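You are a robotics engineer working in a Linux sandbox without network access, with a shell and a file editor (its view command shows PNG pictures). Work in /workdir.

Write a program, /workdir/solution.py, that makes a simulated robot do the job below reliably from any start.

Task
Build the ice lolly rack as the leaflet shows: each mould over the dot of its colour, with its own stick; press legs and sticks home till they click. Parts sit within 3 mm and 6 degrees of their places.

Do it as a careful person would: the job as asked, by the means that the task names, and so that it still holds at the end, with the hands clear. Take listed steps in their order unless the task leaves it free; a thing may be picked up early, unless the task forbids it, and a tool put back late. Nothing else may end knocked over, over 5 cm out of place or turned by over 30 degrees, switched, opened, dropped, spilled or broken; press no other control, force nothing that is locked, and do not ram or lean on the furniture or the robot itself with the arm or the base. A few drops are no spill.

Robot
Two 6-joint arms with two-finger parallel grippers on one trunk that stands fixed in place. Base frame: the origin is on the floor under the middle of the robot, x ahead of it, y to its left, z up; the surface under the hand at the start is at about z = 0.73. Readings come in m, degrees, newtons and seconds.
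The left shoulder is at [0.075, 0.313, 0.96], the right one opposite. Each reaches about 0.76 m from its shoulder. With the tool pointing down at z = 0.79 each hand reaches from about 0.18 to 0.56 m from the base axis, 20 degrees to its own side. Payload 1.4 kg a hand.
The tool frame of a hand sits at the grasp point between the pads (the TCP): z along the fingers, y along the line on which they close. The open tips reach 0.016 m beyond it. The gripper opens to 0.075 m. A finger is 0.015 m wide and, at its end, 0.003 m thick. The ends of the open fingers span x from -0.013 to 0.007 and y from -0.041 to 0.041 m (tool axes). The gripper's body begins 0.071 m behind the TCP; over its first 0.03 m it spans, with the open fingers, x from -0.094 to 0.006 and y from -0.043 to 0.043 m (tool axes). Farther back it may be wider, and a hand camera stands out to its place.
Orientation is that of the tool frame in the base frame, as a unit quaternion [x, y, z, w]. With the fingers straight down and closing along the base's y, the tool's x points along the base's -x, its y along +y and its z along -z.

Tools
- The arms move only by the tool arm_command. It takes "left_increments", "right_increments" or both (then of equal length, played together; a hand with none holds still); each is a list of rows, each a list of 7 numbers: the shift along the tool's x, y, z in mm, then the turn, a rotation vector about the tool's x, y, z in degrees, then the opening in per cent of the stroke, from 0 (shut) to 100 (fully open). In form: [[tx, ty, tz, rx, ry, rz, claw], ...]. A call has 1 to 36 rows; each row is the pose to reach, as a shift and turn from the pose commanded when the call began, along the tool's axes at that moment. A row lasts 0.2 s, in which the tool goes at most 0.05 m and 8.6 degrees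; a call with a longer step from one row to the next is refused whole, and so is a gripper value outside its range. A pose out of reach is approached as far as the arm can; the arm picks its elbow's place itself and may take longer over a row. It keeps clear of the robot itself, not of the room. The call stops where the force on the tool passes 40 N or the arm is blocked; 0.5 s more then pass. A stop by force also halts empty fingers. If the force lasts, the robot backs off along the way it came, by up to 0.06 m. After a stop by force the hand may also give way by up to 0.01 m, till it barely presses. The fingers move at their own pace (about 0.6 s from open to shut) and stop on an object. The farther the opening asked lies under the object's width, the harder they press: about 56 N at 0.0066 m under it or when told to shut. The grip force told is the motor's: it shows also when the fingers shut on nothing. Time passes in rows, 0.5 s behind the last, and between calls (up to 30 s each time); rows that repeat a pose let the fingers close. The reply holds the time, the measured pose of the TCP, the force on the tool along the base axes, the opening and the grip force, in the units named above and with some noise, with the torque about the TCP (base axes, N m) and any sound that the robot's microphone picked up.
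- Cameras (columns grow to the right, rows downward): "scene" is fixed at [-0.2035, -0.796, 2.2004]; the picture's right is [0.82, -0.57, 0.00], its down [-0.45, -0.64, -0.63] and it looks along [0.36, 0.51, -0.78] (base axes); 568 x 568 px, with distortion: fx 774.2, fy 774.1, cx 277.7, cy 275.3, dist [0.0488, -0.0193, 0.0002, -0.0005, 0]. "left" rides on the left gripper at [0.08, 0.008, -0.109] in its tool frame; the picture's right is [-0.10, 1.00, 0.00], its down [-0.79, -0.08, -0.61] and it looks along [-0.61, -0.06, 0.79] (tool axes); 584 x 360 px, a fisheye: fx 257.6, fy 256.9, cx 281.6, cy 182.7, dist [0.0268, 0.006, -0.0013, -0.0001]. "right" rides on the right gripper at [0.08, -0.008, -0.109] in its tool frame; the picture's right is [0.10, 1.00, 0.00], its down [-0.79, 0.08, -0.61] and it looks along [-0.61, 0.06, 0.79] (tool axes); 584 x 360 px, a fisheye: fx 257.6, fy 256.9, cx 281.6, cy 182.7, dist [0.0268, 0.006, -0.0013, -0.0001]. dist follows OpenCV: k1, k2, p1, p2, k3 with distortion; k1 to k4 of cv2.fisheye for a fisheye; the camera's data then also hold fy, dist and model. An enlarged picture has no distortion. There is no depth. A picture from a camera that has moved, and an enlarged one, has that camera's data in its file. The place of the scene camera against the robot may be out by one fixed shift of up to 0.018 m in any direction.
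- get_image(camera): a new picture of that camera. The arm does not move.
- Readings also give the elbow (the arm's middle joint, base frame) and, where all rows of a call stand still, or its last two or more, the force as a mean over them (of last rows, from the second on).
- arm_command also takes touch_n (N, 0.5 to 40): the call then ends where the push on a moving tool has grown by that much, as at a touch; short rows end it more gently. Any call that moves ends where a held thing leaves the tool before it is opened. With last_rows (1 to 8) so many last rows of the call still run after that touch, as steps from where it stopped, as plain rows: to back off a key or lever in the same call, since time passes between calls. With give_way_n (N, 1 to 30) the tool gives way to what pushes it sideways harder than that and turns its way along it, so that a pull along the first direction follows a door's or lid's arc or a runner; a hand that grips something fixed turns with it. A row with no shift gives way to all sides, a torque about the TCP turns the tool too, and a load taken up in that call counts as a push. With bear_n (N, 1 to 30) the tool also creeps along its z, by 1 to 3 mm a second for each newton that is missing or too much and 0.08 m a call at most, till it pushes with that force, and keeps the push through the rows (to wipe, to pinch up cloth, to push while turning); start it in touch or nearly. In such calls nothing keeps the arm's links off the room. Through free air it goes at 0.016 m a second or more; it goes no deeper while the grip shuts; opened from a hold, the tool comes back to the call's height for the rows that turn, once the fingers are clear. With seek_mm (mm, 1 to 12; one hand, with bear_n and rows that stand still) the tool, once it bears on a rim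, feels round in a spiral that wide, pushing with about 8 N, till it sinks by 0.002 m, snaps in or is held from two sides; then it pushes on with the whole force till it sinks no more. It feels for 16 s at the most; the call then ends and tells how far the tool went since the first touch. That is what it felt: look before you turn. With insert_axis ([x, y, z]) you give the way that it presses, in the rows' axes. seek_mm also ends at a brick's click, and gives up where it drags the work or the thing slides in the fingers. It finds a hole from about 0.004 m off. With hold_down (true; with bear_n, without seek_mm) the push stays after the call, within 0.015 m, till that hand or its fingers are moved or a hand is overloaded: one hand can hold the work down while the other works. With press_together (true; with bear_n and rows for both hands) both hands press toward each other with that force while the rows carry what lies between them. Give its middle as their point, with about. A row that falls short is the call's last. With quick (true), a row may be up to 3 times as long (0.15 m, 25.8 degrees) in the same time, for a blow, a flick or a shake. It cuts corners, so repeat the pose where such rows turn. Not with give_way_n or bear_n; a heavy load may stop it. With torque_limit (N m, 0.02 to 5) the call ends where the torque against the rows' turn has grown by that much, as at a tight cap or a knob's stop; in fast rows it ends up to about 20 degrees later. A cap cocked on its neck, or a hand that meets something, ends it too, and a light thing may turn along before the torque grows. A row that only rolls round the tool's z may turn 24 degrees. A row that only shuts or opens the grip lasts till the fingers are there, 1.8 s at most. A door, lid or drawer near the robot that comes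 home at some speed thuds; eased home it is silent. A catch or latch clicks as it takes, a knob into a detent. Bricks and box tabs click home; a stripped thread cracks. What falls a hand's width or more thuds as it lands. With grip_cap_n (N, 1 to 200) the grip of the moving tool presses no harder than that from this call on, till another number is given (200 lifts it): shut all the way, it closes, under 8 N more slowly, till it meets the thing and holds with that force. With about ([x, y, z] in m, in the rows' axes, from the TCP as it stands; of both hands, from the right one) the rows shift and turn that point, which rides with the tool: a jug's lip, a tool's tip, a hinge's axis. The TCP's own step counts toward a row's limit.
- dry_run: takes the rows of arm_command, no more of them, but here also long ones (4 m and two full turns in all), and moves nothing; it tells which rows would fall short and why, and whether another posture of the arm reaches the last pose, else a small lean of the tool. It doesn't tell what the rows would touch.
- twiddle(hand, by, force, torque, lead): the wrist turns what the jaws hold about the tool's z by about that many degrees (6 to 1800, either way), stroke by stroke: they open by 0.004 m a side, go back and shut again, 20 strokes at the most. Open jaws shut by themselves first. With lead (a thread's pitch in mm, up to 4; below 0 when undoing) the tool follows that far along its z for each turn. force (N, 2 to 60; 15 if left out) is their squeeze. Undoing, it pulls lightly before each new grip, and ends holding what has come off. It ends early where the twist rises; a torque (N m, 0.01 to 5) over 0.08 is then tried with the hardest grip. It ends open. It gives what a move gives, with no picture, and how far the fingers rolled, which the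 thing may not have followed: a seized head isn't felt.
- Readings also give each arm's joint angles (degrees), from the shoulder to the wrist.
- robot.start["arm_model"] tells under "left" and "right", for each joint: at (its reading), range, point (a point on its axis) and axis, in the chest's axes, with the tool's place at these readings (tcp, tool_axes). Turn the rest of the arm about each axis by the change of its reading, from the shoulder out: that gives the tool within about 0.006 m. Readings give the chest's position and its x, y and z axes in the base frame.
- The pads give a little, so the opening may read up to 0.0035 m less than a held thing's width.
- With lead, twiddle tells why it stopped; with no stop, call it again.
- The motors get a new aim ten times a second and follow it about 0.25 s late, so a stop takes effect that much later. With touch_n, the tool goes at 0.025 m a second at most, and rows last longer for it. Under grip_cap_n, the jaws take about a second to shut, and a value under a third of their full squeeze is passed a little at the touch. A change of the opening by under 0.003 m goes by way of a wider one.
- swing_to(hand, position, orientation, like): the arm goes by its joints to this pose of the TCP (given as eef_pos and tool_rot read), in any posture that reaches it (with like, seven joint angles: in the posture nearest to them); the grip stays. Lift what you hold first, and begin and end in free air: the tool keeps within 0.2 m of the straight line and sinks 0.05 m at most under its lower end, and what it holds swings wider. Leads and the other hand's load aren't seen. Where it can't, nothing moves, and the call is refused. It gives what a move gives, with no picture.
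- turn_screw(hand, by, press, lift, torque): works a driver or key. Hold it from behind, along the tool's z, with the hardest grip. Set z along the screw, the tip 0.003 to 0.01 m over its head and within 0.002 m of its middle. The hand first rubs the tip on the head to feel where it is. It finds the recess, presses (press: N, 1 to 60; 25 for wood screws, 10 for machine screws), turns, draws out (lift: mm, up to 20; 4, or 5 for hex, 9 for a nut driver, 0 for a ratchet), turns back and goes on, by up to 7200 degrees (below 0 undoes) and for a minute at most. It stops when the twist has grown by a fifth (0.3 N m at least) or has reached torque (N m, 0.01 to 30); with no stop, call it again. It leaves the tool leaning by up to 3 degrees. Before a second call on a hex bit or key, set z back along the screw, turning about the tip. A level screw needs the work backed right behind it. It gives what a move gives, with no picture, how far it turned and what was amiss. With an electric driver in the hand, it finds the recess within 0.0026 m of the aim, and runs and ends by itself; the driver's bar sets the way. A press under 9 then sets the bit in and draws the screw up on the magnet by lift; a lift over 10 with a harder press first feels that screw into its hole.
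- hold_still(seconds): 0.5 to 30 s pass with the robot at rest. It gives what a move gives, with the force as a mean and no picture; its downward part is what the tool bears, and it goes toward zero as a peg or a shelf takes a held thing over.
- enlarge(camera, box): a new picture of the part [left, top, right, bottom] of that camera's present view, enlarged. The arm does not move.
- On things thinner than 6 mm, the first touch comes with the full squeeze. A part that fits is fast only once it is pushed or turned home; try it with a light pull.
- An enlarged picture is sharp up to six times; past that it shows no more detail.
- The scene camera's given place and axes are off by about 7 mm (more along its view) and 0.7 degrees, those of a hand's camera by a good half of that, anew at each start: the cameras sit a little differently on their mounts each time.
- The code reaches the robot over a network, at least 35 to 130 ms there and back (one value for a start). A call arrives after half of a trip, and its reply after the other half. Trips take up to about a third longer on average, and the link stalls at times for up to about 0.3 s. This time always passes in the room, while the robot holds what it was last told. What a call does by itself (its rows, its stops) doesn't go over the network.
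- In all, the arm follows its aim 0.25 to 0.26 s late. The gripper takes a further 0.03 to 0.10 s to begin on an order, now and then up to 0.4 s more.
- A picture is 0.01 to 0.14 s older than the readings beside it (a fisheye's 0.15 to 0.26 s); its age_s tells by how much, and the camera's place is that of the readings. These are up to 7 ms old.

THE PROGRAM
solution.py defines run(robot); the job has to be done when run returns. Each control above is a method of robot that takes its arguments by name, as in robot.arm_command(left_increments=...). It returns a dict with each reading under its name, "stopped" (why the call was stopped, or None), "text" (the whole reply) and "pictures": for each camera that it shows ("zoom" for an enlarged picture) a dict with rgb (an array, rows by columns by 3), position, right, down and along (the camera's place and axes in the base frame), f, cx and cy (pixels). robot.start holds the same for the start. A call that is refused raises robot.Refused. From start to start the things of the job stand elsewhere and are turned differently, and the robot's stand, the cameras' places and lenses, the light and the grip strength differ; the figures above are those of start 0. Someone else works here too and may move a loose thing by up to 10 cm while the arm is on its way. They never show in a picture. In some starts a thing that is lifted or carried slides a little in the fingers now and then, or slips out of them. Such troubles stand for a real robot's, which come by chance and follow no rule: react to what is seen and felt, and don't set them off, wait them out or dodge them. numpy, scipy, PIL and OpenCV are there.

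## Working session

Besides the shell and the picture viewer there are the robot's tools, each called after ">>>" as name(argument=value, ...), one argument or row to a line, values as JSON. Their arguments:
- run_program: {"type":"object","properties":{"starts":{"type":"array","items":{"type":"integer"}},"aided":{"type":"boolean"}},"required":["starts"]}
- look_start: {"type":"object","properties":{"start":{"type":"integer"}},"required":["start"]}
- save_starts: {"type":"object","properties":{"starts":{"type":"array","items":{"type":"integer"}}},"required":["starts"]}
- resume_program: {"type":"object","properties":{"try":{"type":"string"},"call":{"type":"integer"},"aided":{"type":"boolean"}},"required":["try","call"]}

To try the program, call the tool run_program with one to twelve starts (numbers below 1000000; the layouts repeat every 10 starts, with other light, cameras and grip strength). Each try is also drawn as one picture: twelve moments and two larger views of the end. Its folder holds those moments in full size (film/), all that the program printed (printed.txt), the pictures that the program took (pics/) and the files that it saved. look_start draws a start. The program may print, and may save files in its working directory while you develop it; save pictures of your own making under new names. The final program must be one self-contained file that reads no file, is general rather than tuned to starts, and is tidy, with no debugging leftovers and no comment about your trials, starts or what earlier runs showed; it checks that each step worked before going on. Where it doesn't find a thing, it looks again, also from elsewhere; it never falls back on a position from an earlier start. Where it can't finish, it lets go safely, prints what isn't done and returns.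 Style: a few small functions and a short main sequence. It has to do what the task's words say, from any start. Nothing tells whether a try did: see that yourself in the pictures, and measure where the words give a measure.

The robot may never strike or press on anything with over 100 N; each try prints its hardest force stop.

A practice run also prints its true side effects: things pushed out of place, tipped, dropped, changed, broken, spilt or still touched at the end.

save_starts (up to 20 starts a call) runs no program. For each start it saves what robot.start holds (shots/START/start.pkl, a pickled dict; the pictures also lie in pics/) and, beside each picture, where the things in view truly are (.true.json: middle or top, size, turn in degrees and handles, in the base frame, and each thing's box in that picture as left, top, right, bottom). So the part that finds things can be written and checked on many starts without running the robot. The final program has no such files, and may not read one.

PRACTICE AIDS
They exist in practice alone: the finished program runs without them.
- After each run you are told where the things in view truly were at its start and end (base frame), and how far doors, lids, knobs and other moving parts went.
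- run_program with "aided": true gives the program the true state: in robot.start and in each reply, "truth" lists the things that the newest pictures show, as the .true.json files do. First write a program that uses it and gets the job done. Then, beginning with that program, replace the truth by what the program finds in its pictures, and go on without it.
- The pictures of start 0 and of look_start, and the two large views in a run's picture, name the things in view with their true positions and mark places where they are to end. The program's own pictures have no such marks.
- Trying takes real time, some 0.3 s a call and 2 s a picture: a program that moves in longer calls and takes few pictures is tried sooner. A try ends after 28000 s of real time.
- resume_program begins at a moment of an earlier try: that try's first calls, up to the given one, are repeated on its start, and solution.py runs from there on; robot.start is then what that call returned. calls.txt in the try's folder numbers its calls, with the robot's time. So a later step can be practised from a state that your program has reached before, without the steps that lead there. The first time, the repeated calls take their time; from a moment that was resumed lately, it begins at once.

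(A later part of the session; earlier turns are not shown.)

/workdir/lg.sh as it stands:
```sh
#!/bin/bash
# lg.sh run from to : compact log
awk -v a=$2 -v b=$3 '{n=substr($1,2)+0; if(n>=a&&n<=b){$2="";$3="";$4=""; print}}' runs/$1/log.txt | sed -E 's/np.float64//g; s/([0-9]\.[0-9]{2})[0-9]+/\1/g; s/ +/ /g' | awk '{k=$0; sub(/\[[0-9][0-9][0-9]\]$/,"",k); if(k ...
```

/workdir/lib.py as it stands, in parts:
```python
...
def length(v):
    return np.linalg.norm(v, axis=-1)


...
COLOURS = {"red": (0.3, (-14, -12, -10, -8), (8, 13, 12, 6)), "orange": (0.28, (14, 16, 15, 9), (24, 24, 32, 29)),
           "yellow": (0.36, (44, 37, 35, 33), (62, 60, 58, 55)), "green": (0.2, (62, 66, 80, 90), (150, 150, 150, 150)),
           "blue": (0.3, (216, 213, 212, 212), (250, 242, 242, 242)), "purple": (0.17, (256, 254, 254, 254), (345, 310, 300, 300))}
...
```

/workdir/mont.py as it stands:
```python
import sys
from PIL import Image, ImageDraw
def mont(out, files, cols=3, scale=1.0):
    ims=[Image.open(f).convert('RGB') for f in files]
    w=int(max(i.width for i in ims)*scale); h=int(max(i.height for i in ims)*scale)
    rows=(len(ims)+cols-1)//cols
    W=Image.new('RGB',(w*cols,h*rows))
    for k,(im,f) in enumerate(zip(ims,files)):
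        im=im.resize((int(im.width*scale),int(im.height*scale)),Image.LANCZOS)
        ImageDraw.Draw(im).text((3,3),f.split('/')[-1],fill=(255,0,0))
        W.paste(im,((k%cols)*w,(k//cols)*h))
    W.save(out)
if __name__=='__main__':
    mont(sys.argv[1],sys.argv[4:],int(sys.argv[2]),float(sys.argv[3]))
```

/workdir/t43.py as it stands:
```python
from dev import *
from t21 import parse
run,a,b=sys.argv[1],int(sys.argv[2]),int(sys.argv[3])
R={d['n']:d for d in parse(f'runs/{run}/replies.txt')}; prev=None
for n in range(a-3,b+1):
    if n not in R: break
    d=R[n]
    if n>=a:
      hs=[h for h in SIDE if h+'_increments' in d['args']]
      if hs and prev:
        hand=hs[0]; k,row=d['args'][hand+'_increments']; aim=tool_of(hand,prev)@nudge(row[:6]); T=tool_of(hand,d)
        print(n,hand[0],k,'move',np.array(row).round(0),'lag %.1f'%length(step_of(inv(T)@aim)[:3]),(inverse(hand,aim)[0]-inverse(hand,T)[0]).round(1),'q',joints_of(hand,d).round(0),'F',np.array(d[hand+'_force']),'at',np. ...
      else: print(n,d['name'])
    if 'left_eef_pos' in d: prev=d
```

```bash
cd /workdir && for s in 30 31 35 36 37 38; do echo "== $s"; awk '/===== .* stick/{p=1} /===== .* mould/{p=0} p' runs/021_start$s/log.txt | grep -E "=====|entered|lowered|over |low |upright|press [0-9]|relaxed|HEARD|TROUBLE" | awk '{$2="";$3="";$4=""; print}' | sed -E 's/ +/ /g; s/\[ /[/g; s/HEARD .*heard: //' | head -${N:-34}; done | cut -c1-100 | head -120
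```

```text
== 30
#1257 ===== red stick 0
#1298 entered [0.8 -0.2 51.1] h51.1 [-0.1 -0.3 0.1] [1.4, -0.2, 0.5] c2
#1299 lowered [2.1 -0. 16.5] h16.5 [-0.1 -0.7 0.1] [-2.3, 1.2, 0.2] c2
#1304 pop, pop']
#1304 over [0.9 -0.7 13.3] h13.3 [-0.1 -0.3 -0. ] [-1.9, 0.8, 4.7] c0
#1305 low [1.5 -1.1 3.2] h3.2 [-0.1 -0.1 0. ] [-0.6, 1.2, 6.9] c0
#1306 upright [1.9 -1.4 3.5] h3.5 [-0.2 -0.1 -0.1] [-0.5, 0.6, 5.4] c0
#1307 press 3 [1.5 -1.6 1.4] h1.4 [-0.2 0. -0. ] [0.8, -0.1, 5.4] c0
#1308 snap']
#1308 press 5 [1.1 -1.5 -0.8] h-0.8 [-0.2 0.1 -0. ] [0.1, -0.3, 7.9] c1
#1309 press 8 [1.2 -1.1 -0.8] h-0.8 [-0.2 -0.1 0.1] [-3.8, 2.4, 11.6] c1
#1310 press 12 [1.2 -1.9 -0.6] h-0.6 [-0.3 0.1 -0.2] [0.4, 0.5, 15.1] c1
#1311 snap']
#1311 press 17 [1.4 -2.3 -0.6] h-0.6 [-0.4 -0. -0.2] [0.7, 0.0, 19.2] c2
#1312 pop']
#1312 relaxed [1.8 -1.4 -0.3] h-0.3 [-0. 0.4 -0.1] [5.0, -1.4, 6.3] c1
#1330 snap']
#1331 pop']
#1332 snap']
#1334 pop']
#1337 snap']
#1378 snap']
#1401 ===== orange stick 0
#1409 TROUBLE neither hand can get at the orange stick
#1409 ===== yellow stick 0
#1438 TROUBLE the yellow stick has slid in the fingers
#1438 ===== yellow stick 1
== 31
#918 ===== red stick 0
#929 TROUBLE the red stick is no longer where it was
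#929 ===== orange stick 0
#936 TROUBLE neither hand can get at the orange stick
#936 ===== yellow stick 0
#986 entered [-0.2 1. 47.9] h47.9 [-0.2 -0.1 0.3] [0.9, -0.9, 0.0] c2
#987 lowered [3.3 -0.9 18.7] h18.7 [-0.8 -1.2 0.2] [0.4, 0.1, 1.6] c2
#988 over [3.2 -0.8 17.6] h17.6 [-0.9 -1.2 0.3] [-1.9, 1.6, 0.8] c2
#989 low [3. -1.1 11. ] h11.0 [-0.8 -1.2 0.2] [-1.4, 0.5, 0.8] c2
#990 upright [3.3 -1.9 10.7] h10.7 [-0.3 -0.7 -0. ] [2.0, -2.3, 2.4] c2
#995 over [0.6 0.8 11. ] h11.0 [-0.1 -0.2 -0.1] [1.8, -1.5, 0.4] c2
#996 low [0.7 0.8 9.9] h9.9 [-0.3 -0.5 -0.1] [0.5, -0.2, 0.9] c2
#997 upright [1. 0.6 10.5] h10.5 [-0.3 -0.4 0.1] [2.8, -2.3, 3.4] c2
#1002 over [0.8 -0.2 10.4] h10.4 [0.1 0. 0. ] [2.1, -0.2, 1.0] c2
#1003 low [1.1 -1.3 10.5] h10.5 [-0.2 -0.6 0. ] [3.5, -3.9, 3.0] c2
#1004 upright [0.8 -1.8 10.8] h10.8 [-0.1 -0.4 0. ] [1.5, -1.1, 2.9] c2
#1009 over [0.8 -1.3 10.5] h10.5 [-0.1 0.1 -0.2] [-0.6, 1.0, -1.1] c2
#1010 low [1.8 -1.2 10.2] h10.2 [-0.4 -0.3 -0.5] [1.4, -1.7, 1.2] c2
#1011 upright [0.9 -0.9 10.2] h10.2 [-0.2 0. -0.3] [1.1, 0.4, 1.5] c2
#1016 over [-0.3 0.8 11.9] h11.9 [-0.2 -0.3 0.2] [4.0, -1.1, 0.6] c2
#1017 low [0. 0.7 10.1] h10.1 [-0.1 -0.8 0.3] [2.6, -2.2, 2.4] c2
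#1018 upright [0.2 0.5 10.4] h10.4 [-0. -0.7 0.3] [0.6, 0.2, 1.8] c2
#1019 relaxed [-0. 0.7 9.9] h9.9 [0.1 -0.7 0.6] [-5.3, 6.6, -0.5] c2
#1020 pop, pop']
#1036 TROUBLE the yellow stick is not seen well in the hand
#1036 ===== yellow stick 1
#1056 snap']
#1073 snap']
#1100 TROUBLE the yellow stick is not seen well in the hand
#1100 ===== yellow stick 2
#1116 TROUBLE the yellow stick is not seen well in the hand
#1119 pop, pop']
#1123 ===== green stick 0
#1168 entered [1.8 0.4 53.3] h53.3 [-0.1 -0.5 0. ] [3.2, -3.5, 1.1] c0
== 35
#1093 ===== red stick 0
#1121 entered [0.3 -0.4 50.8] h50.8 [-0.1 -0.3 -0.2] [0.1, -0.3, 0.4] c2
#1122 pop, pop']
#1122 lowered [1.6 -2.4 22.4] h22.4 [-1.6 -0.8 -0.3] [-1.2, 0.0, 2.2] c0
#1123 over [1.3 -1.7 21.6] h21.6 [-1.7 -0.8 -0.7] [-1.7, 0.5, 3.5] c0
#1124 low [1.3 -1. 8.4] h8.4 [-1.2 -0.3 -0.6] [-1.1, 0.4, 1.1] c0
#1125 upright [1.4 0.3 6.5] h6.5 [-0.2 0. -0.3] [1.4, 0.9, 2.0] c0
#1130 over [-0.9 1. 10.5] h10.5 [-0.1 0. -0. ] [-1.4, 1.2, 0.3] c0
#1131 low [-0.7 0.7 6. ] h6.0 [-0.5 -0.1 -0. ] [-1.3, 0.1, 1.4] c0
#1132 upright [-0.1 0.6 6.4] h6.4 [-0.5 0. 0. ] [-0.7, 0.6, 2.6] c0
#1136 over [-0.1 -1.4 10.9] h10.9 [0.2 -0.2 -0. ] [-1.1, -0.6, -0.1] c0
#1137 low [1.6 -3.5 11.7] h11.7 [-1. -0.4 -0.1] [-4.0, -0.7, 2.4] c0
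#1138 upright [1.9 -2.9 11.6] h11.6 [-0.5 0.1 0.2] [-1.2, 0.9, 1.1] c0
#1143 over [1.7 -0.6 10.7] h10.7 [-0. 0.3 0.1] [0.8, 0.0, -0.6] c0
#1144 low [2.3 -1.2 11. ] h11.0 [-0.5 -0.1 0.2] [-1.7, 0.8, 2.7] c0
#1145 upright [2.3 -1.3 11.2] h11.2 [-0.3 0.2 0.1] [-0.2, -0.5, 1.7] c0
#1148 over [-1.8 -0.3 11. ] h11.0 [0. -0.7 -0.3] [-2.2, -0.4, 0.3] c0
#1149 low [-1.4 -0.9 10.5] h10.5 [-0.4 -0.6 -0. ] [-3.2, 0.0, 3.9] c0
#1150 upright [-1.5 -0.9 10.9] h10.9 [-0.4 -0.3 -0.2] [0.8, 0.1, 2.0] c0
#1151 relaxed [-1.6 -0.1 11. ] h11.0 [-0.2 0. -0.1] [-0.8, -0.1, 1.9] c0
#1168 TROUBLE the red stick is not seen well in the hand
#1168 ===== red stick 1
#1187 snap']
#1209 snap']
#1238 TROUBLE the red mould is no longer where it was
#1238 ===== red stick 2
#1265 TROUBLE the red mould is no longer where it was
#1268 pop, pop']
#1272 ===== orange stick 0
#1315 entered [-0.4 0.4 45.6] h45.6 [0.2 0.1 -0.4] [1.2, -1.6, 0.4] c0
#1316 lowered [1.4 0. 20.9] h20.9 [-0.2 -0.8 -0.5] [2.1, -1.3, 5.3] c0
#1317 over [1.2 0.1 20.4] h20.4 [-0.3 -0.9 -0.4] [0.5, 0.2, 3.2] c0
#1318 low [1.6 0.1 12.2] h12.2 [-0.4 -1.1 -0.6] [-1.0, 0.0, 3.9] c0
#1319 upright [1.7 -0.4 9.6] h9.6 [-0.1 -0.2 -0.7] [-0.5, 1.0, 2.3] c0
== 36
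#881 ===== red stick 0
#940 entered [1.1 0.2 50.6] h50.6 [0. -0.4 0.1] [-1.2, 2.0, -0.7] c2
#941 lowered [1.2 0.1 15.8] h15.8 [-0.1 -0.6 0. ] [0.2, -0.5, 2.0] c2
#946 over [0.6 -0.3 11.3] h11.3 [-0.1 -0.2 -0.2] [1.0, -0.8, 3.2] c2
#947 low [0.8 -0.3 8.2] h8.2 [-0.2 -0.4 -0.2] [-0.5, 0.7, 4.7] c2
#948 upright [1.1 -0.8 8.3] h8.3 [-0. -0. -0.2] [-0.1, -0.1, 4.6] c2
#953 pop']
#953 over [0.1 1.3 10.6] h10.6 [-0.2 -0.2 0. ] [0.6, -1.1, -0.4] c1
#954 low [0. 1.2 8.6] h8.6 [-0.5 -0.8 0.1] [2.1, -0.9, 1.3] c1
#955 upright [0.4 1.1 8.7] h8.7 [-0.4 -0.7 0.3] [0.1, 1.0, 1.8] c1
#959 over [0.2 -1.5 10.5] h10.5 [0.1 0.3 0. ] [-0.7, 1.3, 0.5] c1
#960 snap']
#960 low [1.2 -1.7 8. ] h8.0 [0. -0.1 0.2] [2.4, -1.3, 4.9] c2
#961 upright [1.6 -1.5 8.5] h8.5 [0.1 -0.4 -0. ] [-0.6, -0.8, 3.4] c2
#966 over [1.1 0.2 11. ] h11.0 [0.1 0.2 -0.3] [-0.9, 0.7, -1.5] c2
#967 low [1.7 0.1 8.3] h8.3 [0. -0.1 -0.4] [-0.4, 0.7, 1.3] c2
#968 upright [1.7 0. 8.7] h8.7 [-0.1 -0.2 -0.4] [1.7, -0.3, 2.5] c2
#973 over [0.1 -0.2 12. ] h12.0 [-0. -0.4 0.2] [2.0, 0.3, -0.3] c2
#974 low [0.4 0.1 8.6] h8.6 [-0. -0.7 0.3] [1.1, 1.2, 1.7] c2
#975 upright [0.6 0. 8.6] h8.6 [0. -0.7 0.4] [-2.4, 1.6, 0.8] c2
#976 relaxed [0. 0. 8.1] h8.1 [0.1 -0.5 0.3] [1.9, 0.3, 0.1] c2
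```

```bash
cd /workdir && cat > t46.py <<'E'
from dev import *
for s in (30,31,35,36,37,38):
    last={}
    for l in open(f'runs/021_start{s}/truth.jsonl'):
        n,T=json.loads(l); T={t['name']:t for t in T}
        for c in COLOURS:
            a=[t for k,t in T.items() if c in k and 'stick' in k]; b=[t for k,t in T.items() if c in k and 'mould' in k]
            if a and b:
                d=(np.array(a[0]['centre'])-b[0]['centre'])*1e3
                if length(d)<65 and abs(last.get(c,0)-length(d))>1.1: print(s,n,c,'h %.1f'%(length(d)-30),d,'mould z',b[0]['centre'][2]); last[c]=length(d)
print(a[0]); print(b[0])
E
OMP_NUM_THREADS=1 python3 t46.py | sed -E 's/ +/ /g' | cut -c1-400
```

```text
Traceback (most recent call last):
  File "/workdir/t46.py", line 11, in <module>
    print(a[0]); print(b[0])
          ~^^^
IndexError: list index out of range
```

```bash
cd /workdir && tail -1 runs/021_start36/truth.jsonl | cut -c1-1500
```

```text
[1355, [{"name": "drip pan", "centre": [0.404, -0.011, 0.758], "size": [0.24, 0.056, 0.023], "yaw": -90.0, "tilt": 0, "foot_top_z": [0.747, 0.77]}, {"name": "rack plate", "centre": [0.404, -0.01, 0.833], "size": [0.298, 0.056, 0.006], "yaw": -91.0, "tilt": 0, "foot_top_z": [0.83, 0.836]}, {"name": "lolly mould", "centre": [0.221, 0.422, 0.751], "size": [0.03, 0.048, 0.08], "yaw": -43.0, "tilt": 78, "foot_top_z": [0.728, 0.774]}, {"name": "lolly mould", "centre": [0.417, 0.072, 0.849], "size": [0.03, 0.048, 0.08], "yaw": 84.0, "tilt": 85, "foot_top_z": [0.83, 0.867]}, {"name": "lolly mould", "centre": [0.402, 0.01, 0.887], "size": [0.03, 0.048, 0.08], "yaw": -91.0, "tilt": 1, "foot_top_z": [0.847, 0.927]}, {"name": "lolly mould", "centre": [0.404, -0.029, 0.812], "size": [0.03, 0.048, 0.08], "yaw": 90.0, "tilt": 0, "foot_top_z":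 [0.772, 0.852]}, {"name": "lolly mould", "centre": [0.404, -0.07, 0.812], "size": [0.03, 0.048, 0.08], "yaw": 89.0, "tilt": 0, "foot_top_z": [0.772, 0.852]}, {"name": "lolly mould", "centre": [0.403, -0.11, 0.812], "size": [0.03, 0.048, 0.08], "yaw": -90.0, "tilt": 0, "foot_top_z": [0.772, 0.852]}, {"name": "rack leg", "centre": [0.406, 0.128, 0.796], "size": [0.008, 0.056, 0.096], "yaw": 89.0, "tilt": 0, "foot_top_z": [0.748, 0.844]}, {"name": "rack leg", "centre": [0.404, -0.146, 0.796], "size": [0.008, 0.056, 0.096], "yaw": -91.0, "tilt": 0, "foot_top_z": [0.748, 0.844]}, {"name": "lolly stick", "centre": [0.247, 0.395, 0.759], "size": [0.028, 0.046
```

```bash
cd /workdir && cat > t46.py <<'E'
from dev import *
for s in (30,31,35,36,37,38):
    seen=set()
    for l in open(f'runs/021_start{s}/truth.jsonl'):
        n,T=json.loads(l)
        for a in [t for t in T if 'stick' in t['name']]:
            for b in [t for t in T if 'mould' in t['name']]:
                d=(np.array(a['centre'])-b['centre'])*1e3
                key=(round(length(d)/2),round(b['centre'][2],2))
                if length(d)<62 and abs(a['tilt']-b['tilt'])<8 and key not in seen: print(s,n,'h %.1f'%(length(d)-30),d,'mould z',b['centre'][2],'tilts',a['tilt'],b['tilt'],'yaws',a['yaw'],b['yaw']); seen.add(key)
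print(a)
E
OMP_NUM_THREADS=1 python3 t46.py | sed -E 's/ +/ /g' | cut -c1-400
```

```text
30 1319 h 0.0 [ 1. 0. 30.] mould z 0.812 tilts 0 0 yaws 90.0 90.0
30 1319 h 19.2 [ 0. 39. 30.] mould z 0.812 tilts 0 0 yaws 90.0 -90.0
31 1023 h 8.1 [ 2. 0. 38.] mould z 0.878 tilts 2 7 yaws 89.0 -91.0
31 1029 h 9.0 [ 1. 0. 39.] mould z 0.877 tilts 2 7 yaws 89.0 -91.0
31 1044 h 9.5 [ 6. 0. 39.] mould z 0.834 tilts 9 6 yaws 118.0 -58.0
31 1066 h 9.3 [ 7. 14. 36.] mould z 1.001 tilts 22 19 yaws 146.0 -27.0
35 1155 h 10.0 [ 1. -1. 40.] mould z 0.877 tilts 1 1 yaws -90.0 -90.0
35 1173 h 10.5 [-22. 2. 34.] mould z 0.837 tilts 33 33 yaws -90.0 -90.0
35 1176 h 9.6 [-39. -6. -3.] mould z 0.866 tilts 94 94 yaws -46.0 -43.0
35 1198 h 9.6 [-21. -31. 13.] mould z 1.04 tilts 71 71 yaws -120.0 -120.0
35 1215 h 11.0 [-1. -1. 41.] mould z 0.879 tilts 1 5 yaws -90.0 -90.0
35 1277 h 10.0 [12. 38. 3.] mould z 0.754 tilts 85 85 yaws 72.0 68.0
35 1352 h 5.0 [ 1. -1. 35.] mould z 0.884 tilts 1 0 yaws 90.0 -90.0
35 1358 h 4.0 [ 1. -1. 34.] mould z 0.884 tilts 1 0 yaws 90.0 -90.0
35 1371 h 4.6 [-6. 2. 34.] mould z 0.824 tilts 11 12 yaws 60.0 -120.0
35 1374 h 5.1 [-5. 7. 34.] mould z 0.849 tilts 15 15 yaws -9.0 171.0
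35 1396 h 4.0 [ 0. 1. 34.] mould z 1.0 tilts 1 1 yaws 145.0 -35.0
35 1414 h 5.0 [ 1. 0. 35.] mould z 0.886 tilts 1 0 yaws 90.0 -90.0
36 980 h 8.1 [ 2. -1. 38.] mould z 0.881 tilts 2 5 yaws 89.0 -91.0
36 996 h 8.0 [ 1. -1. 38.] mould z 0.887 tilts 1 6 yaws 89.0 -91.0
36 1035 h 7.6 [ 26. -26. 8.] mould z 0.751 tilts 77 78 yaws 79.0 -43.0
36 1318 h 5.1 [ 2. 0. 35.] mould z 0.883 tilts 1 1 yaws -91.0 -91.0
36 1333 h 4.0 [ 1. 0. 34.] mould z 0.888 tilts 0 1 yaws -91.0 -91.0
36 1349 h 5.1 [ 2. 0. 35.] mould z 0.887 tilts 0 1 yaws -91.0 -91.0
37 1288 h 0.0 [ 1. 0. 30.] mould z 0.812 tilts 0 0 yaws -90.0 90.0
37 1288 h 20.0 [ 0. 40. 30.] mould z 0.812 tilts 0 0 yaws -90.0 -90.0
37 1457 h 27.8 [ 6. 37. -44.] mould z 0.886 tilts 0 1 yaws -90.0 -90.0
37 1457 h 5.1 [ 2. -1. 35.] mould z 0.886 tilts 1 1 yaws -89.0 -90.0
38 1135 h 7.0 [ 1. 0. 37.] mould z 0.882 tilts 1 1 yaws -90.0 90.0
38 1153 h 7.2 [19. 11. 30.] mould z 0.8 tilts 35 36 yaws -95.0 84.0
38 1178 h 7.3 [ 8. 13. 34.] mould z 1.004 tilts 22 23 yaws -34.0 146.0
38 1241 h 7.1 [-29. 23. 3.] mould z 0.754 tilts 85 85 yaws 148.0 -35.0
38 1313 h 4.0 [ 0. -1. 34.] mould z 0.886 tilts 1 1 yaws 90.0 -90.0
38 1331 h 2.2 [10. -6. 30.] mould z 0.841 tilts 22 22 yaws 167.0 -14.0
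38 1334 h 3.6 [10. 2. 32.] mould z 0.825 tilts 17 17 yaws -143.0 36.0
38 1356 h 2.5 [10. 15. 27.] mould z 1.009 tilts 33 33 yaws -124.0 55.0
{'name': 'lolly stick', 'centre': [0.548, -0.473, 0.75], 'size': [0.028, 0.046, 0.096], 'yaw': 90.0, 'tilt': 67, 'foot_top_z': [0.719, 0.782]}
```

```bash
cd /workdir && f(){ awk -v a=$2 -v b=$3 '{n=substr($1,2)+0; if(n>=a&&n<=b) print}' runs/021_start$1/log.txt | grep -E "entered|lowered|over |low |upright|press [0-9]|relaxed|HEARD|in hand|onto" | awk '{$2="";$3="";$4=""; print}' | sed -E 's/ +/ /g; s/\[ /[/g; s/HEARD .*heard: //' | uniq -w 14| cut -c1-90; }; echo 37; f 37 1250 1290; f 37 1410 1455 | head -14; echo 36; f 36 1270 1316 | head -14; echo 38; f 38 1265 1312 | head -14
```

```text
37
#1251 onto 0.8333 [-0.22 -0.57 -0.25 -0. -0. 0. ] [-0.42 -1.09 0.94 0.71] [190]
#1251 in hand [-0.59 0.09 0.3 0.75 -0.15 -0.05]
#1257 entered [-0.8 -0.1 52.3] h52.3 [-0.1 0.2 0.2] [0.3, 0.3, 1.0] c2
#1258 pop, pop']
#1258 lowered [-0.4 -0.3 25.6] h25.6 [-0.4 -0.4 0.2] [0.9, -0.6, 6.7] c0
#1259 over [-0.3 -0.2 22.7] h22.7 [-0.4 -0.5 0.1] [1.1, -1.4, 4.0] c0
#1260 low [0.1 -0.5 18.2] h18.2 [-0.6 -0.7 -0. ] [-0.8, 0.5, 5.2] c0
#1261 upright [-0.6 -0.9 18.4] h18.4 [-0.2 -0.2 -0.1] [-1.6, 2.1, 0.4] c0
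#1262 snap']
#1262 over [-0.2 -1.4 18.6] h18.6 [-0.3 -0.2 -0.1] [2.2, -1.9, 3.2] c1
#1263 pop']
#1263 low [0.2 -1.2 15.3] h15.3 [-0.4 -0.6 -0.1] [1.1, -0.9, 5.1] c0
#1264 upright [0.5 -1.2 15.1] h15.1 [-0. -0.1 -0.1] [0.1, -0.2, 2.0] c0
#1265 snap']
#1267 pop']
#1269 snap']
#1269 over [0.8 -1.8 12.5] h12.5 [-0.2 -0.2 0.1] [-2.9, 1.8, 4.6] c1
#1270 pop']
#1270 low [1.3 -2.1 7.3] h7.3 [-0.3 -0.4 0.2] [-0.6, 0.0, 5.8] c0
#1271 upright [2.1 -2.1 4.5] h4.5 [0.2 0.1 0.2] [-1.1, 1.2, 5.2] c0
#1272 snap']
#1272 over [1.7 -1.8 4.9] h4.9 [0.4 0.3 0.2] [-1.2, 0.1, 1.7] c1
#1273 pop']
#1273 low [2. -2.1 4.5] h4.5 [0.3 0.2 0.2] [1.6, -2.5, 6.6] c0
#1274 upright [1.8 -2.3 3.9] h3.9 [0. -0.1 0. ] [-0.9, 0.5, 7.0] c0
#1275 snap']
#1275 over [1.9 -1.9 4.6] h4.6 [0. -0.2 0.1] [1.4, -0.3, 1.7] c1
#1276 pop']
#1276 low [1.8 -1.8 4.2] h4.2 [-0.1 -0.6 0.1] [1.7, -0.6, 3.6] c0
#1277 upright [1.3 -2.3 2. ] h2.0 [0.1 0.1 0. ] [-1.8, 0.4, 5.9] c0
#1278 snap']
#1278 press 3 [1.1 -1.9 -0.4] h-0.4 [-0. -0.1 0.1] [-0.1, -0.2, 6.9] c1
#1279 press 5 [1.3 -2.1 -0.6] h-0.6 [-0.1 -0.3 0.1] [0.5, -0.6, 9.3] c1
#1280 snap']
#1280 press 8 [0.8 -3. -0.7] h-0.7 [-0.4 -0.2 -0.1] [-1.4, 1.7, 13.4] c2
#1281 pop']
#1281 relaxed [0.9 -3. -0.3] h-0.3 [-0.4 -0.1 -0.1] [-1.5, 2.0, 5.4] c1
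#1282 snap']
#1411 onto 0.7821 [-0.31 -2.35 -0.47 -0. -0. -0. ] [-0.7 -1.42 -0.97 -0.74] [206]
#1411 in hand [-0.67 0.33 -0.77 0.36 -0.09 0.07]
#1417 entered [0. 0.5 49.5] h49.5 [0. -0.2 -0.1] [0.3, 0.9, 0.2] c3
#1418 lowered [1.3 -0.2 16.6] h16.6 [-0.3 -0.8 -0.1] [-2.5, 1.7, -0.5] c3
#1423 over [1.1 -0.6 11.9] h11.9 [-0.2 -0.3 0.2] [2.1, -1.5, 3.8] c3
#1424 pop, pop']
#1424 low [1.2 -0.6 6.6] h6.6 [-0.3 -0.5 0.3] [-0.1, 0.6, 1.9] c1
#1425 upright [0.8 -1.2 6. ] h6.0 [-0.3 -0.2 -0. ] [-0.5, 0.4, 4.2] c1
#1430 over [-0.3 1.7 10.8] h10.8 [0.1 0. -0.3] [2.6, -2.5, 0.3] c1
#1431 low [0.1 1.5 7.8] h7.8 [-0.1 -0.3 -0.3] [1.5, -0.5, -0.5] c1
#1432 upright [-0. 1.6 7. ] h7.0 [-0.1 -0.3 -0.3] [0.9, 0.6, -0.5] c1
#1436 over [-0.3 -1.1 10.7] h10.7 [0.2 0.2 0.1] [0.2, 0.3, 0.6] c1
#1437 low [0.3 -1.7 6.3] h6.3 [-0.2 -0.2 0.2] [-0.3, 0.7, 1.8] c1
#1438 upright [0. -2.3 6.3] h6.3 [-0.3 -0.2 0. ] [-1.5, 0.8, 2.2] c1
36
#1275 onto 0.625 [-0.52 -0.91 -0.33 -0. 0. 0. ] [-0.08 0.4 0.31 -0.58] [221]
#1275 in hand [-0.26 -0.43 -0.15 -0.48 -0.01 -0.23]
#1281 entered [0. -0.1 50.2] h50.2 [0.2 -0.2 -0. ] [1.9, 2.1, 0.4] c2
#1282 lowered [1.3 2.3 21. ] h21.0 [0.8 -1. 0. ] [0.4, 0.5, 0.8] c2
#1283 over [0.9 2.4 18.5] h18.5 [0.7 -0.7 -0. ] [2.4, 1.3, 2.0] c2
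#1284 low [1.2 2.4 10.9] h10.9 [0.9 -1. -0.1] [-0.6, -0.1, 1.1] c2
#1285 upright [0.5 2.3 10.3] h10.3 [0.2 -0.1 -0.2] [-0.4, -1.5, 0.4] c2
#1290 over [-0.2 2.6 11.9] h11.9 [0.1 -0. 0.3] [0.9, 0.5, 0.2] c2
#1291 low [-0. 2.8 10. ] h10.0 [0.2 -0.1 0.3] [1.2, 1.0, 2.1] c2
#1292 upright [-0.2 2.6 10.2] h10.2 [0.1 -0. 0.3] [-0.3, -1.2, 0.3] c2
#1297 over [-0.1 -0.8 10.1] h10.1 [0.1 -0. 0.1] [1.4, 1.4, 0.6] c2
#1298 low [0.2 -0.6 5.6] h5.6 [0.3 -0.2 0. ] [1.6, 2.7, 1.9] c2
#1299 upright [0.4 -0.4 6.2] h6.2 [0.3 -0.2 -0. ] [5.3, 4.4, 3.9] c2
#1304 over [2.4 0.1 10.2] h10.2 [-0.2 -0.1 -0.2] [0.7, 0.5, -0.7] c2
38
#1276 onto 0.8683 [0.4 -0.33 0.09 -0. 0. 0. ] [1.92 0.36 -1.51 -0.33] [196]
#1276 in hand [1.54 -0.72 -0.8 -0.97 -0.68 -0.4 ]
#1280 entered [0.9 -1.1 47.6] h47.6 [0.1 0. 0.1] [2.4, 0.1, 0.3] c0
#1281 lowered [1.8 -4.8 23.5] h23.5 [-1.3 -0.6 -0.2] [-0.3, 0.1, 3.6] c0
#1282 over [2.1 -5.5 23.1] h23.1 [-1.5 -1. -0.4] [0.0, 0.6, 2.5] c0
#1283 low [2.2 -7.3 19.9] h19.9 [-2.1 -1. -0.5] [1.2, -0.3, 2.8] c0
#1284 snap, snap']
#1284 upright [3. -6.3 16.8] h16.8 [0.2 0. 0.3] [-1.5, 2.5, 1.6] c2
#1285 over [2.5 -4.7 16.1] h16.1 [-0.8 -1.4 -0.3] [-7.9, 2.1, 0.1] c2
#1286 low [2.5 -4.4 12.9] h12.9 [-0.8 -1.5 -0.2] [-2.5, 1.3, 1.8] c2
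#1287 pop, pop']
#1287 upright [0.6 -2.2 6.8] h6.8 [0.8 0.7 0.1] [-3.0, 1.4, 2.0] c0
#1292 over [0.5 -2.1 14.3] h14.3 [-0.4 -0.2 -0.1] [1.4, -0.8, -0.2] c0
#1293 low [0.8 -2.4 8.4] h8.4 [-0.4 -0. 0. ] [-0.8, 0.4, 0.1] c0
```

```bash
cd /workdir && ./lg.sh 021_start33 709 775 | cut -c1-120; OMP_NUM_THREADS=1 python3 t43.py 021_start33 745 752 | sed -E 's/ +/ /g'; ls runs/021_start33/film
```

```text
#709 onto 0.59 [ 1. -0.53 0.04 -0.01 -0. -0.19] [-1.21 -1.59 3.67 -1.33] [107]
#709 sits blue mould 0.88 [-0.52 1. -0.12 0.23 -0.71 -0.64] [109]
#709 ===== purple mould 0
#719 inspect 0.84 [-1.21 0.4 2.7 3.27 -5.43 -0.6 ] [111]
#719 try right 1.87 [ 0. 0. -7.19 13.98 105.39 -2.11 0.54]
#727 pre-grasp 0.94 [ 1.78 -0.22 -0.13 -0.33 -0.03 0.58] [112]
#728 gripped [ 4.41 -4.49 -0.99 0.32 0.91 -0.34] 0.03 0.02
#730 TROUBLE the fingers have missed the purple mould
#730 ===== orange mould 1
#739 inspect 0.79 [-0.43 -0.23 -0.42 1.11 0.51 -0.45] [113]
#739 try left 4.68 [ 1. 0. 4.89 -29.57 240.52 -12.41 1.65]
#739 try left 4.70 [ 1. 0. 7.75 -21.14 246.83 -14.59 1.52]
#739 try left 4.72 [ 1. 1. 7.22 -59.54 262.72 12.23 -5.45]
#739 try left 5.00 [ 1. 1. 4.62 -1.35 287.48 7.9 -9.81]
#739 try left 5.06 [ 1. 0. 6.04 -16.58 250.53 -15.31 -5.67]
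#739 try left 5.08 [ 1. 0. 0.53 4.9 257.56 -9.74 -2.76]
#739 try left 5.13 [ 1. 0. 10.01 -29.78 230.62 -14.08 6.44]
#739 try left 5.19 [ 1. 1. 6.12 -45.99 270.98 8.47 -10.72]
#739 try left 5.23 [ 1. 0. 5.56 -0.56 235.25 -11.81 3.99]
#739 try left 5.28 [ 1. 0. 9.3 -19.54 245.62 -14.83 -0.43]
#739 try left 5.31 [ 1. 1. 5.71 -1.55 291.65 6.56 -13.02]
#739 try left 5.32 [ 1. 0. 8.88 -29.91 228.88 -13.59 4.52]
#739 try left 5.37 [ 1. 0. 9.56 -3.04 251.87 -13.21 -1.42]
#739 try left 5.39 [ 1. 1. 4.58 -45.22 280.49 7.17 -10.29]
#739 try left 5.48 [ 1. 0. 7.93 -54.24 227.62 -12.18 2.93]
#739 try left 5.6 [ 1. 1. 9.01 -38.69 269.99 13.61 -5.59]
#739 try left 5.62 [ 1. 0. 8.69 -51.02 232.53 -12.14 4.54]
#743 pre-grasp 0.95 [-0.18 0.14 -0.28 -0.44 -0.15 0.37] [114]
#748 gripped [-0.47 -0.8 -0.59 0.14 0.01 -0. ] 0.03 0.03
#749 own left 27.27 pass ((3.08), (0.03), array([ -0. , -7.09, 19.12, -97.15, 97.15, 45.89]), array([-126.13, 164.9 , 12
#750 TROUBLE something holds the left arm back
#750 ===== orange mould 2
#750 own left 27.27 pass ((3.08), (0.03), array([ -0. , -7.09, 19.12, -97.15, 97.15, 45.89]), array([-137.6 , 125.65, 15
#751 STOPPED left stopped in row 10 (left hand): the force on the tool passed its limit at 44 N (the readings are from a
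#751 TROUBLE the left arm was stopped: stopped in row 10 (left hand): the force on the tool passed its limit at 44 N (th
#752 STOPPED left stopped in row 10 (left hand): the held thing left the tool; the commanded pose is now the measured on
#752 ===== purple mould 1
#758 inspect 0 [-0. 0. -0. 0. -0. -0.] [115]
#758 inspect wider 0.02 0 [116]
#767 inspect wider 0.13 0.7 [117]
#767 try left 3.22 [ 0. 0. -11.83 -30.94 249.51 -0.15 -2.98]
#771 pre-grasp 0 [-0. 0. -0. -0. -0. 0.] [118]
#771 TROUBLE the purple mould is no longer where it was
#771 ===== orange mould 3
#773 HEARD ['heard: pop, pop']
#773 TROUBLE something holds the left arm back
#773 ===== purple mould 2
745 l 2 move [-0. 3. 0. -0. -0. 0. 69.] lag 2.1 [ 0. -0.5 0.4 -0.1 0.2 -0.1] q [ 10. 64. 58. 63. -35. -73.] F [1.1 0.2 0. ] at [0.51 0.44 0.77] 
746 l 2 move [-1. 1. -2. 0. 0. -0. 69.] lag 3.0 [-0.1 -0.6 0.4 -0.5 0.1 0.2] q [ 10. 64. 58. 64. -35. -73.] F [ 1.5 -0.5 -0.7] at [0.5 0.44 0.77] 
747 l 2 move [-1. -1. -3. 1. -0. -0. 69.] lag 1.5 [-0.1 0.1 -0.3 0.1 0.1 0.1] q [ 10. 63. 59. 63. -34. -73.] F [-0.3 -1. -2.3] at [0.5 0.44 0.77] 
748 l 3 move [-0. 0. 0. 0. -0. 0. 0.] lag 3.3 [ 0. 0.2 0.2 0.2 -0.1 -0.1] q [ 10. 63. 59. 63. -34. -73.] F [-1.8 -0.5 0. ] at [0.51 0.44 0.77] 
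749 l 12 move [-19. 36. -57. 0. 0. 0. 0.] lag 37.1 [-0.4 -3.1 -0.1 8. 0. 1.3] q [ 9. 54. 66. 60. -34. -75.] F [ 7.8 2.5 -10.7] at [0.51 0.43 0.81] 
750 l 15 move [186. 146. -88. 12. 67. -15. 0.] lag 48.4 [ -2. 8.2 0.7 -13.8 15.3 -0.9] q [ 15. 16. 136. 32. 18. -86.] F [-0.2 6.4 -9.9] at [0.32 0.27 0.81] 
751 l 10 move [63. 9. 17. -0. 33. 15. 0.] lag 49.2 [ 0.8 10.5 0.3 -4.1 26.4 14.6] q [ 13. 23. 132. 30. 24. -82.] F [ 2. 2.7 -0.3] at [0.33 0.25 0.8 ] 
752 l 18 move [184. -11. 23. 10. -6. 120. 0.] lag 97.6 [-22. 5.3 -7.6 -7. -3.5 48. ] q [ -4. 14. 123. 30. 24. -56.] F [-0.2 0.8 0.8] at [0.37 0.18 0.87] 
00_0s.png
01_50s.png
02_111s.png
03_179s.png
04_313s.png
05_485s.png
06_742s.png
07_924s.png
08_1143s.png
09_1417s.png
10_1874s.png
11_2229s.png
```

```bash
cd /workdir && python3 mont.py v/a.png 3 0.8 runs/021_start33/n113.jpg runs/021_start33/n114.jpg runs/021_start33/n112.jpg runs/021_start33/film/08_1143s.png runs/021_start33/film/09_1417s.png runs/021_start33/n116.jpg
```

```text
(no output)
```

View /workdir/v/a.png

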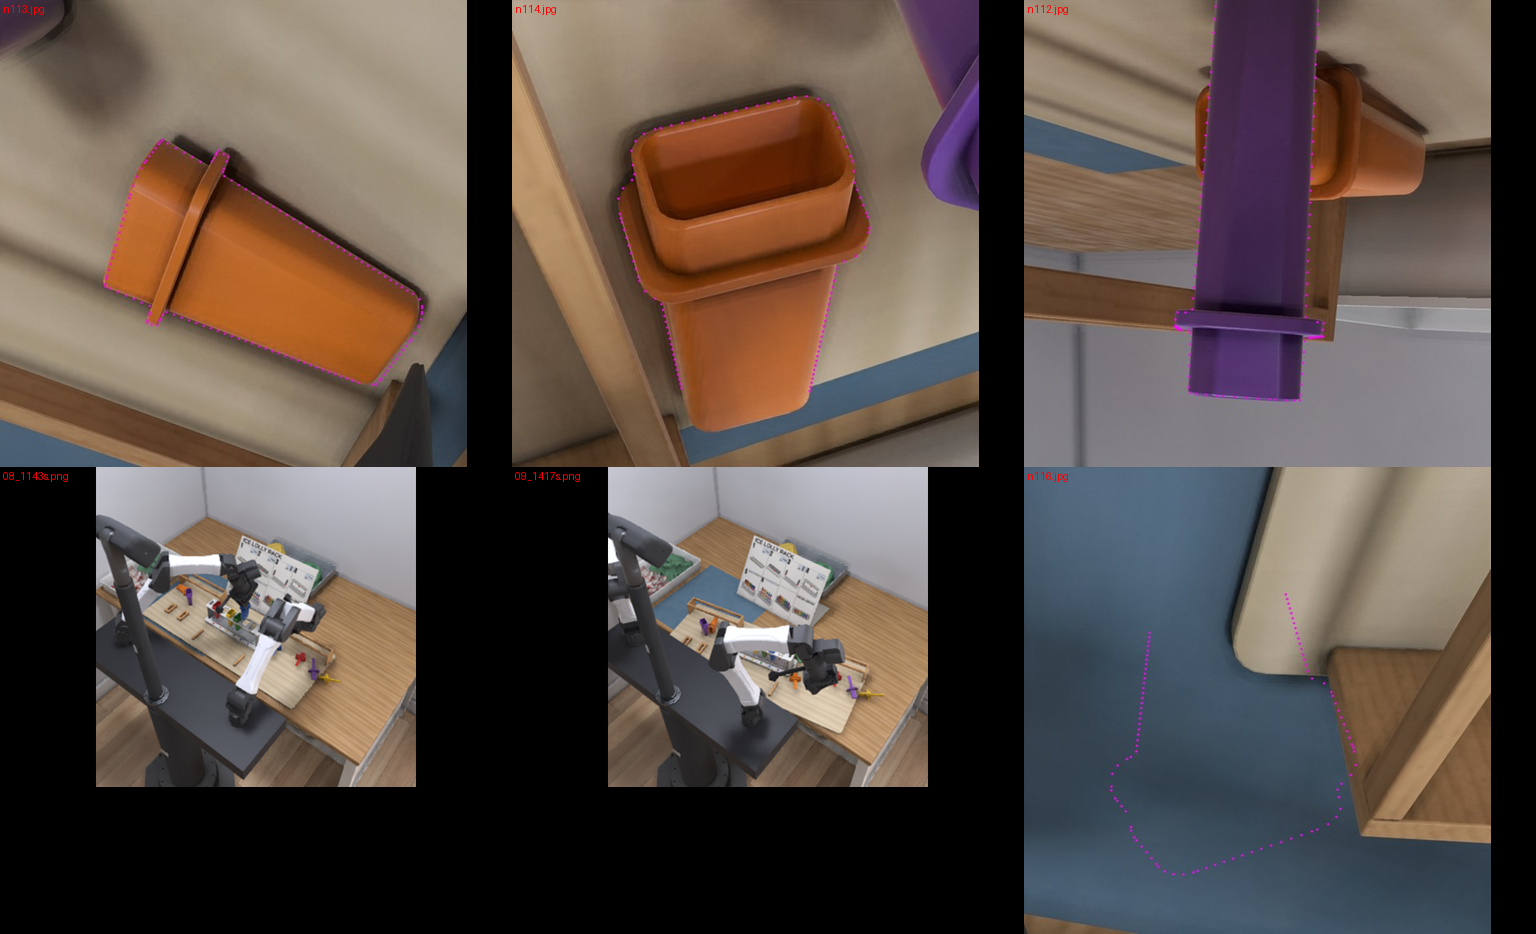

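```bash
cd /workdir && for s in 30 32 33 35 36 37; do grep -B9 -E "TROUBLE the (plate|pan|red mould|orange mould|red stick) (is no longer|has slid)|yellow stick has slid" runs/021_start$s/log.txt | grep -E "onto|watch|pre-grasp|find rack|in hand|TROUBLE" | awk -v s=$s '{$2="";$3="";$4=""; print s,$0}' | sed -E 's/ +/ /g; s/\[[^]]* [^]]*\]//g; s/TROUBLE the//; s/ is no longer where it was/ GONE/' | awk '{printf "%s ", $0; if ($0 ~ /GONE|slid/) print ""}' | sed -E "s/ $s #[0-9]+/;/g; s/ +/ /g"; done | cut -c1-230
```

```text
30 #495 pre-grasp 0.8879 [055]; watch 0.9018 1.145 0.0389 [056]; onto 0.2521 [057]; find rack 0.6756 [058]; plate GONE 
30 #517 watch 0.9018 1.182 0.0389 [059]; onto 0.2478 [060]; find rack 0.6461 [061]; plate GONE 
30 #529 watch 0.9732 1.175 0.0389 [062]; onto 0.2716 [063]; find rack 0.5121 [064]; plate GONE 
30 #1423 pre-grasp 0.9375 [211]; watch 0.9247 1.357 0.009 [212]; watch 0.828 0.9171 0.0087 [213]; onto 0.7366 [214]; onto 0.7366 [215]; in hand ; yellow stick has slid in the fingers 
32 #374 onto 0.5948 [051]; onto 0.5948 [052]; pre-grasp 0 [056]; red mould GONE 
32 #691 pre-grasp 0.9333 [098]; watch 0.9048 2.24 0.023 [099]; watch 0.8213 0.9772 0.0229 [100]; onto 0.1308 [101]; onto 0.1308 [102]; find rack 0.6477 [103]; plate GONE 
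32 #758 watch 0.9358 1.599 0.0229 [104]; watch 0.8756 0.9074 0.0229 [105]; onto 0.23 [106]; onto 0.23 [107]; find rack 0.7009 [108]; plate GONE 
33 #392 pre-grasp 0.9364 [047]; watch 0.935 1.174 0.0383 [048]; onto 0.3823 [049]; find rack 0.6817 [050]; plate GONE 
33 #416 watch 0.9593 1.194 0.0383 [051]; onto 0.3915 [052]; find rack 0.6505 [053]; plate GONE 
33 #827 pre-grasp 0.9069 [121]; watch 0.9151 1.37 0.0226 [122]; watch 0.8545 0.9806 0.0226 [123]; onto 0.08353 [124]; onto 0.08353 [125]; find rack 0.2074 [126]; plate GONE 
35 #157 pre-grasp 0.9385 [002]; watch 0.9815 5.457 0.0557 [003]; watch 0.9815 5.453 0.0557 [004]; watch 0.9815 5.453 0.0557 [005]; watch 0.9815 5.459 0.0557 [006]; watch 0.9815 5.459 0.0557 [007]; pre-grasp 0 [008]; pan GONE 
35 #191 watch 0.9444 5.802 0.0556 [009]; watch 0.8621 1.142 0.0556 [010]; onto 0.8718 [011]; onto 0.8718 [012]; in hand ; pan has slid in the fingers 
35 #199 watch 0.9038 6.006 0.0556 [013]; watch 0.8608 3.653 0.0556 [014]; watch 0.9221 3.664 0.0556 [015]; watch 0.8544 1.158 0.0556 [016]; pre-grasp 0 [017]; pan GONE 
35 #512 onto 0.793 [069]; onto 0.793 [070]; pre-grasp 0 [074]; orange mould GONE 
35 #992 pre-grasp 0.9727 [166]; watch 0.8523 1.809 0.0228 [167]; watch 0.7903 0.9709 0.0228 [168]; onto 0.3787 [169]; onto 0.3787 [170]; find rack 0.5851 [171]; plate GONE 
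35 #1221 watch 0.5036 1.085 0.0449 [196]; watch 0.484 0.9263 0.0449 [197]; watch 0.4955 0.794 0.0449 [198]; onto 0.04906 [199]; onto 0.04906 [200]; onto 0.04906 [201]; onto 0.04906 [202]; onto 0.04906 [203]; find rack 0.6842 [204]
35 #1247 watch 0.4605 0.9768 0.0449 [207]; watch 0.4681 0.8632 0.0449 [208]; watch 0.4806 0.7923 0.0449 [209]; onto 0.03564 [210]; onto 0.03564 [211]; onto 0.03564 [212]; onto 0.03564 [213]; onto 0.03564 [214]; find rack 0.7013 [2
36 #780 pre-grasp 0.9362 [122]; watch 0.9595 2.119 0.0226 [123]; watch 0.9027 1.009 0.0225 [124]; onto 0.3738 [125]; onto 0.3738 [126]; find rack 0.6424 [127]; plate GONE 
36 #831 watch 0.9884 1.191 0.0365 [131]; pre-grasp 0.7848 [132]; watch 0.9744 1.519 0.0392 [133]; watch 0.904 0.9271 0.0392 [134]; onto 0.3337 [135]; onto 0.3337 [136]; find rack 0.6276 [137]; plate GONE 
36 #1104 watch 0.5592 0.9025 0.0089 [181]; watch 0.5411 0.7583 0.0089 [182]; watch 0.4955 0.6921 0.0089 [183]; onto 0.1001 [184]; onto 0.1001 [185]; onto 0.1001 [186]; onto 0.1001 [187]; onto 0.1001 [188]; find rack 0.6129 [189]; 
36 #1173 watch 0.7095 0.803 0.0089 [192]; watch 0.7429 0.669 0.0089 [193]; watch 0.6813 0.5947 0.0089 [194]; onto 0.09646 [195]; onto 0.09646 [196]; onto 0.09646 [197]; onto 0.09646 [198]; onto 0.09646 [199]; find rack 0.6356 [200
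36 #1197 watch 0.6591 0.8126 0.0089 [203]; watch 0.7494 0.6367 0.0089 [204]; watch 0.6642 0.6014 0.0089 [205]; onto 0.09338 [206]; onto 0.09338 [207]; onto 0.09338 [208]; onto 0.09338 [209]; onto 0.09338 [210]; find rack 0.6679 [2
37 #151 pre-grasp 0.873 [002]; watch 1 5.546 0.0555 [003]; watch 0.9367 1.161 0.0555 [004]; onto 0.8605 [005]; onto 0.8605 [006]; in hand ; pan has slid in the fingers 
37 #170 watch 0.9583 5.884 0.0555 [007]; watch 0.9375 5.893 0.0555 [008]; watch 0.9375 5.893 0.0555 [009]; watch 0.9461 1.131 0.0555 [010]; pre-grasp 0 [011]; pan GONE 
37 #191 watch 1 5.764 0.0555 [012]; watch 1 5.762 0.0555 [013]; watch 1 5.76 0.0555 [014]; watch 1 5.76 0.0555 [015]; watch 1 5.753 0.0555 [016]; pre-grasp 0 [017]; pan GONE 
37 #1063 pre-grasp 1 [158]; watch 0.9375 1.181 0.0227 [159]; onto 0.2904 [160]; find rack 0.601 [161]; plate GONE 
37 #1087 watch 0.9189 1.198 0.0227 [162]; onto 0.2875 [163]; find rack 0.6172 [164]; plate GONE 
```

```bash
cd /workdir && R=runs/021_start; python3 mont.py v/a.png 4 0.66 ${R}30/n057.jpg ${R}33/n049.jpg ${R}35/n169.jpg ${R}35/n170.jpg ${R}36/n125.jpg ${R}36/n126.jpg ${R}37/n160.jpg ${R}35/n008.jpg ${R}35/n005.jpg ${R}37/n011.jpg ${R}32/n056.jpg ${R}35/n074.jpg
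```

```text
(no output)
```

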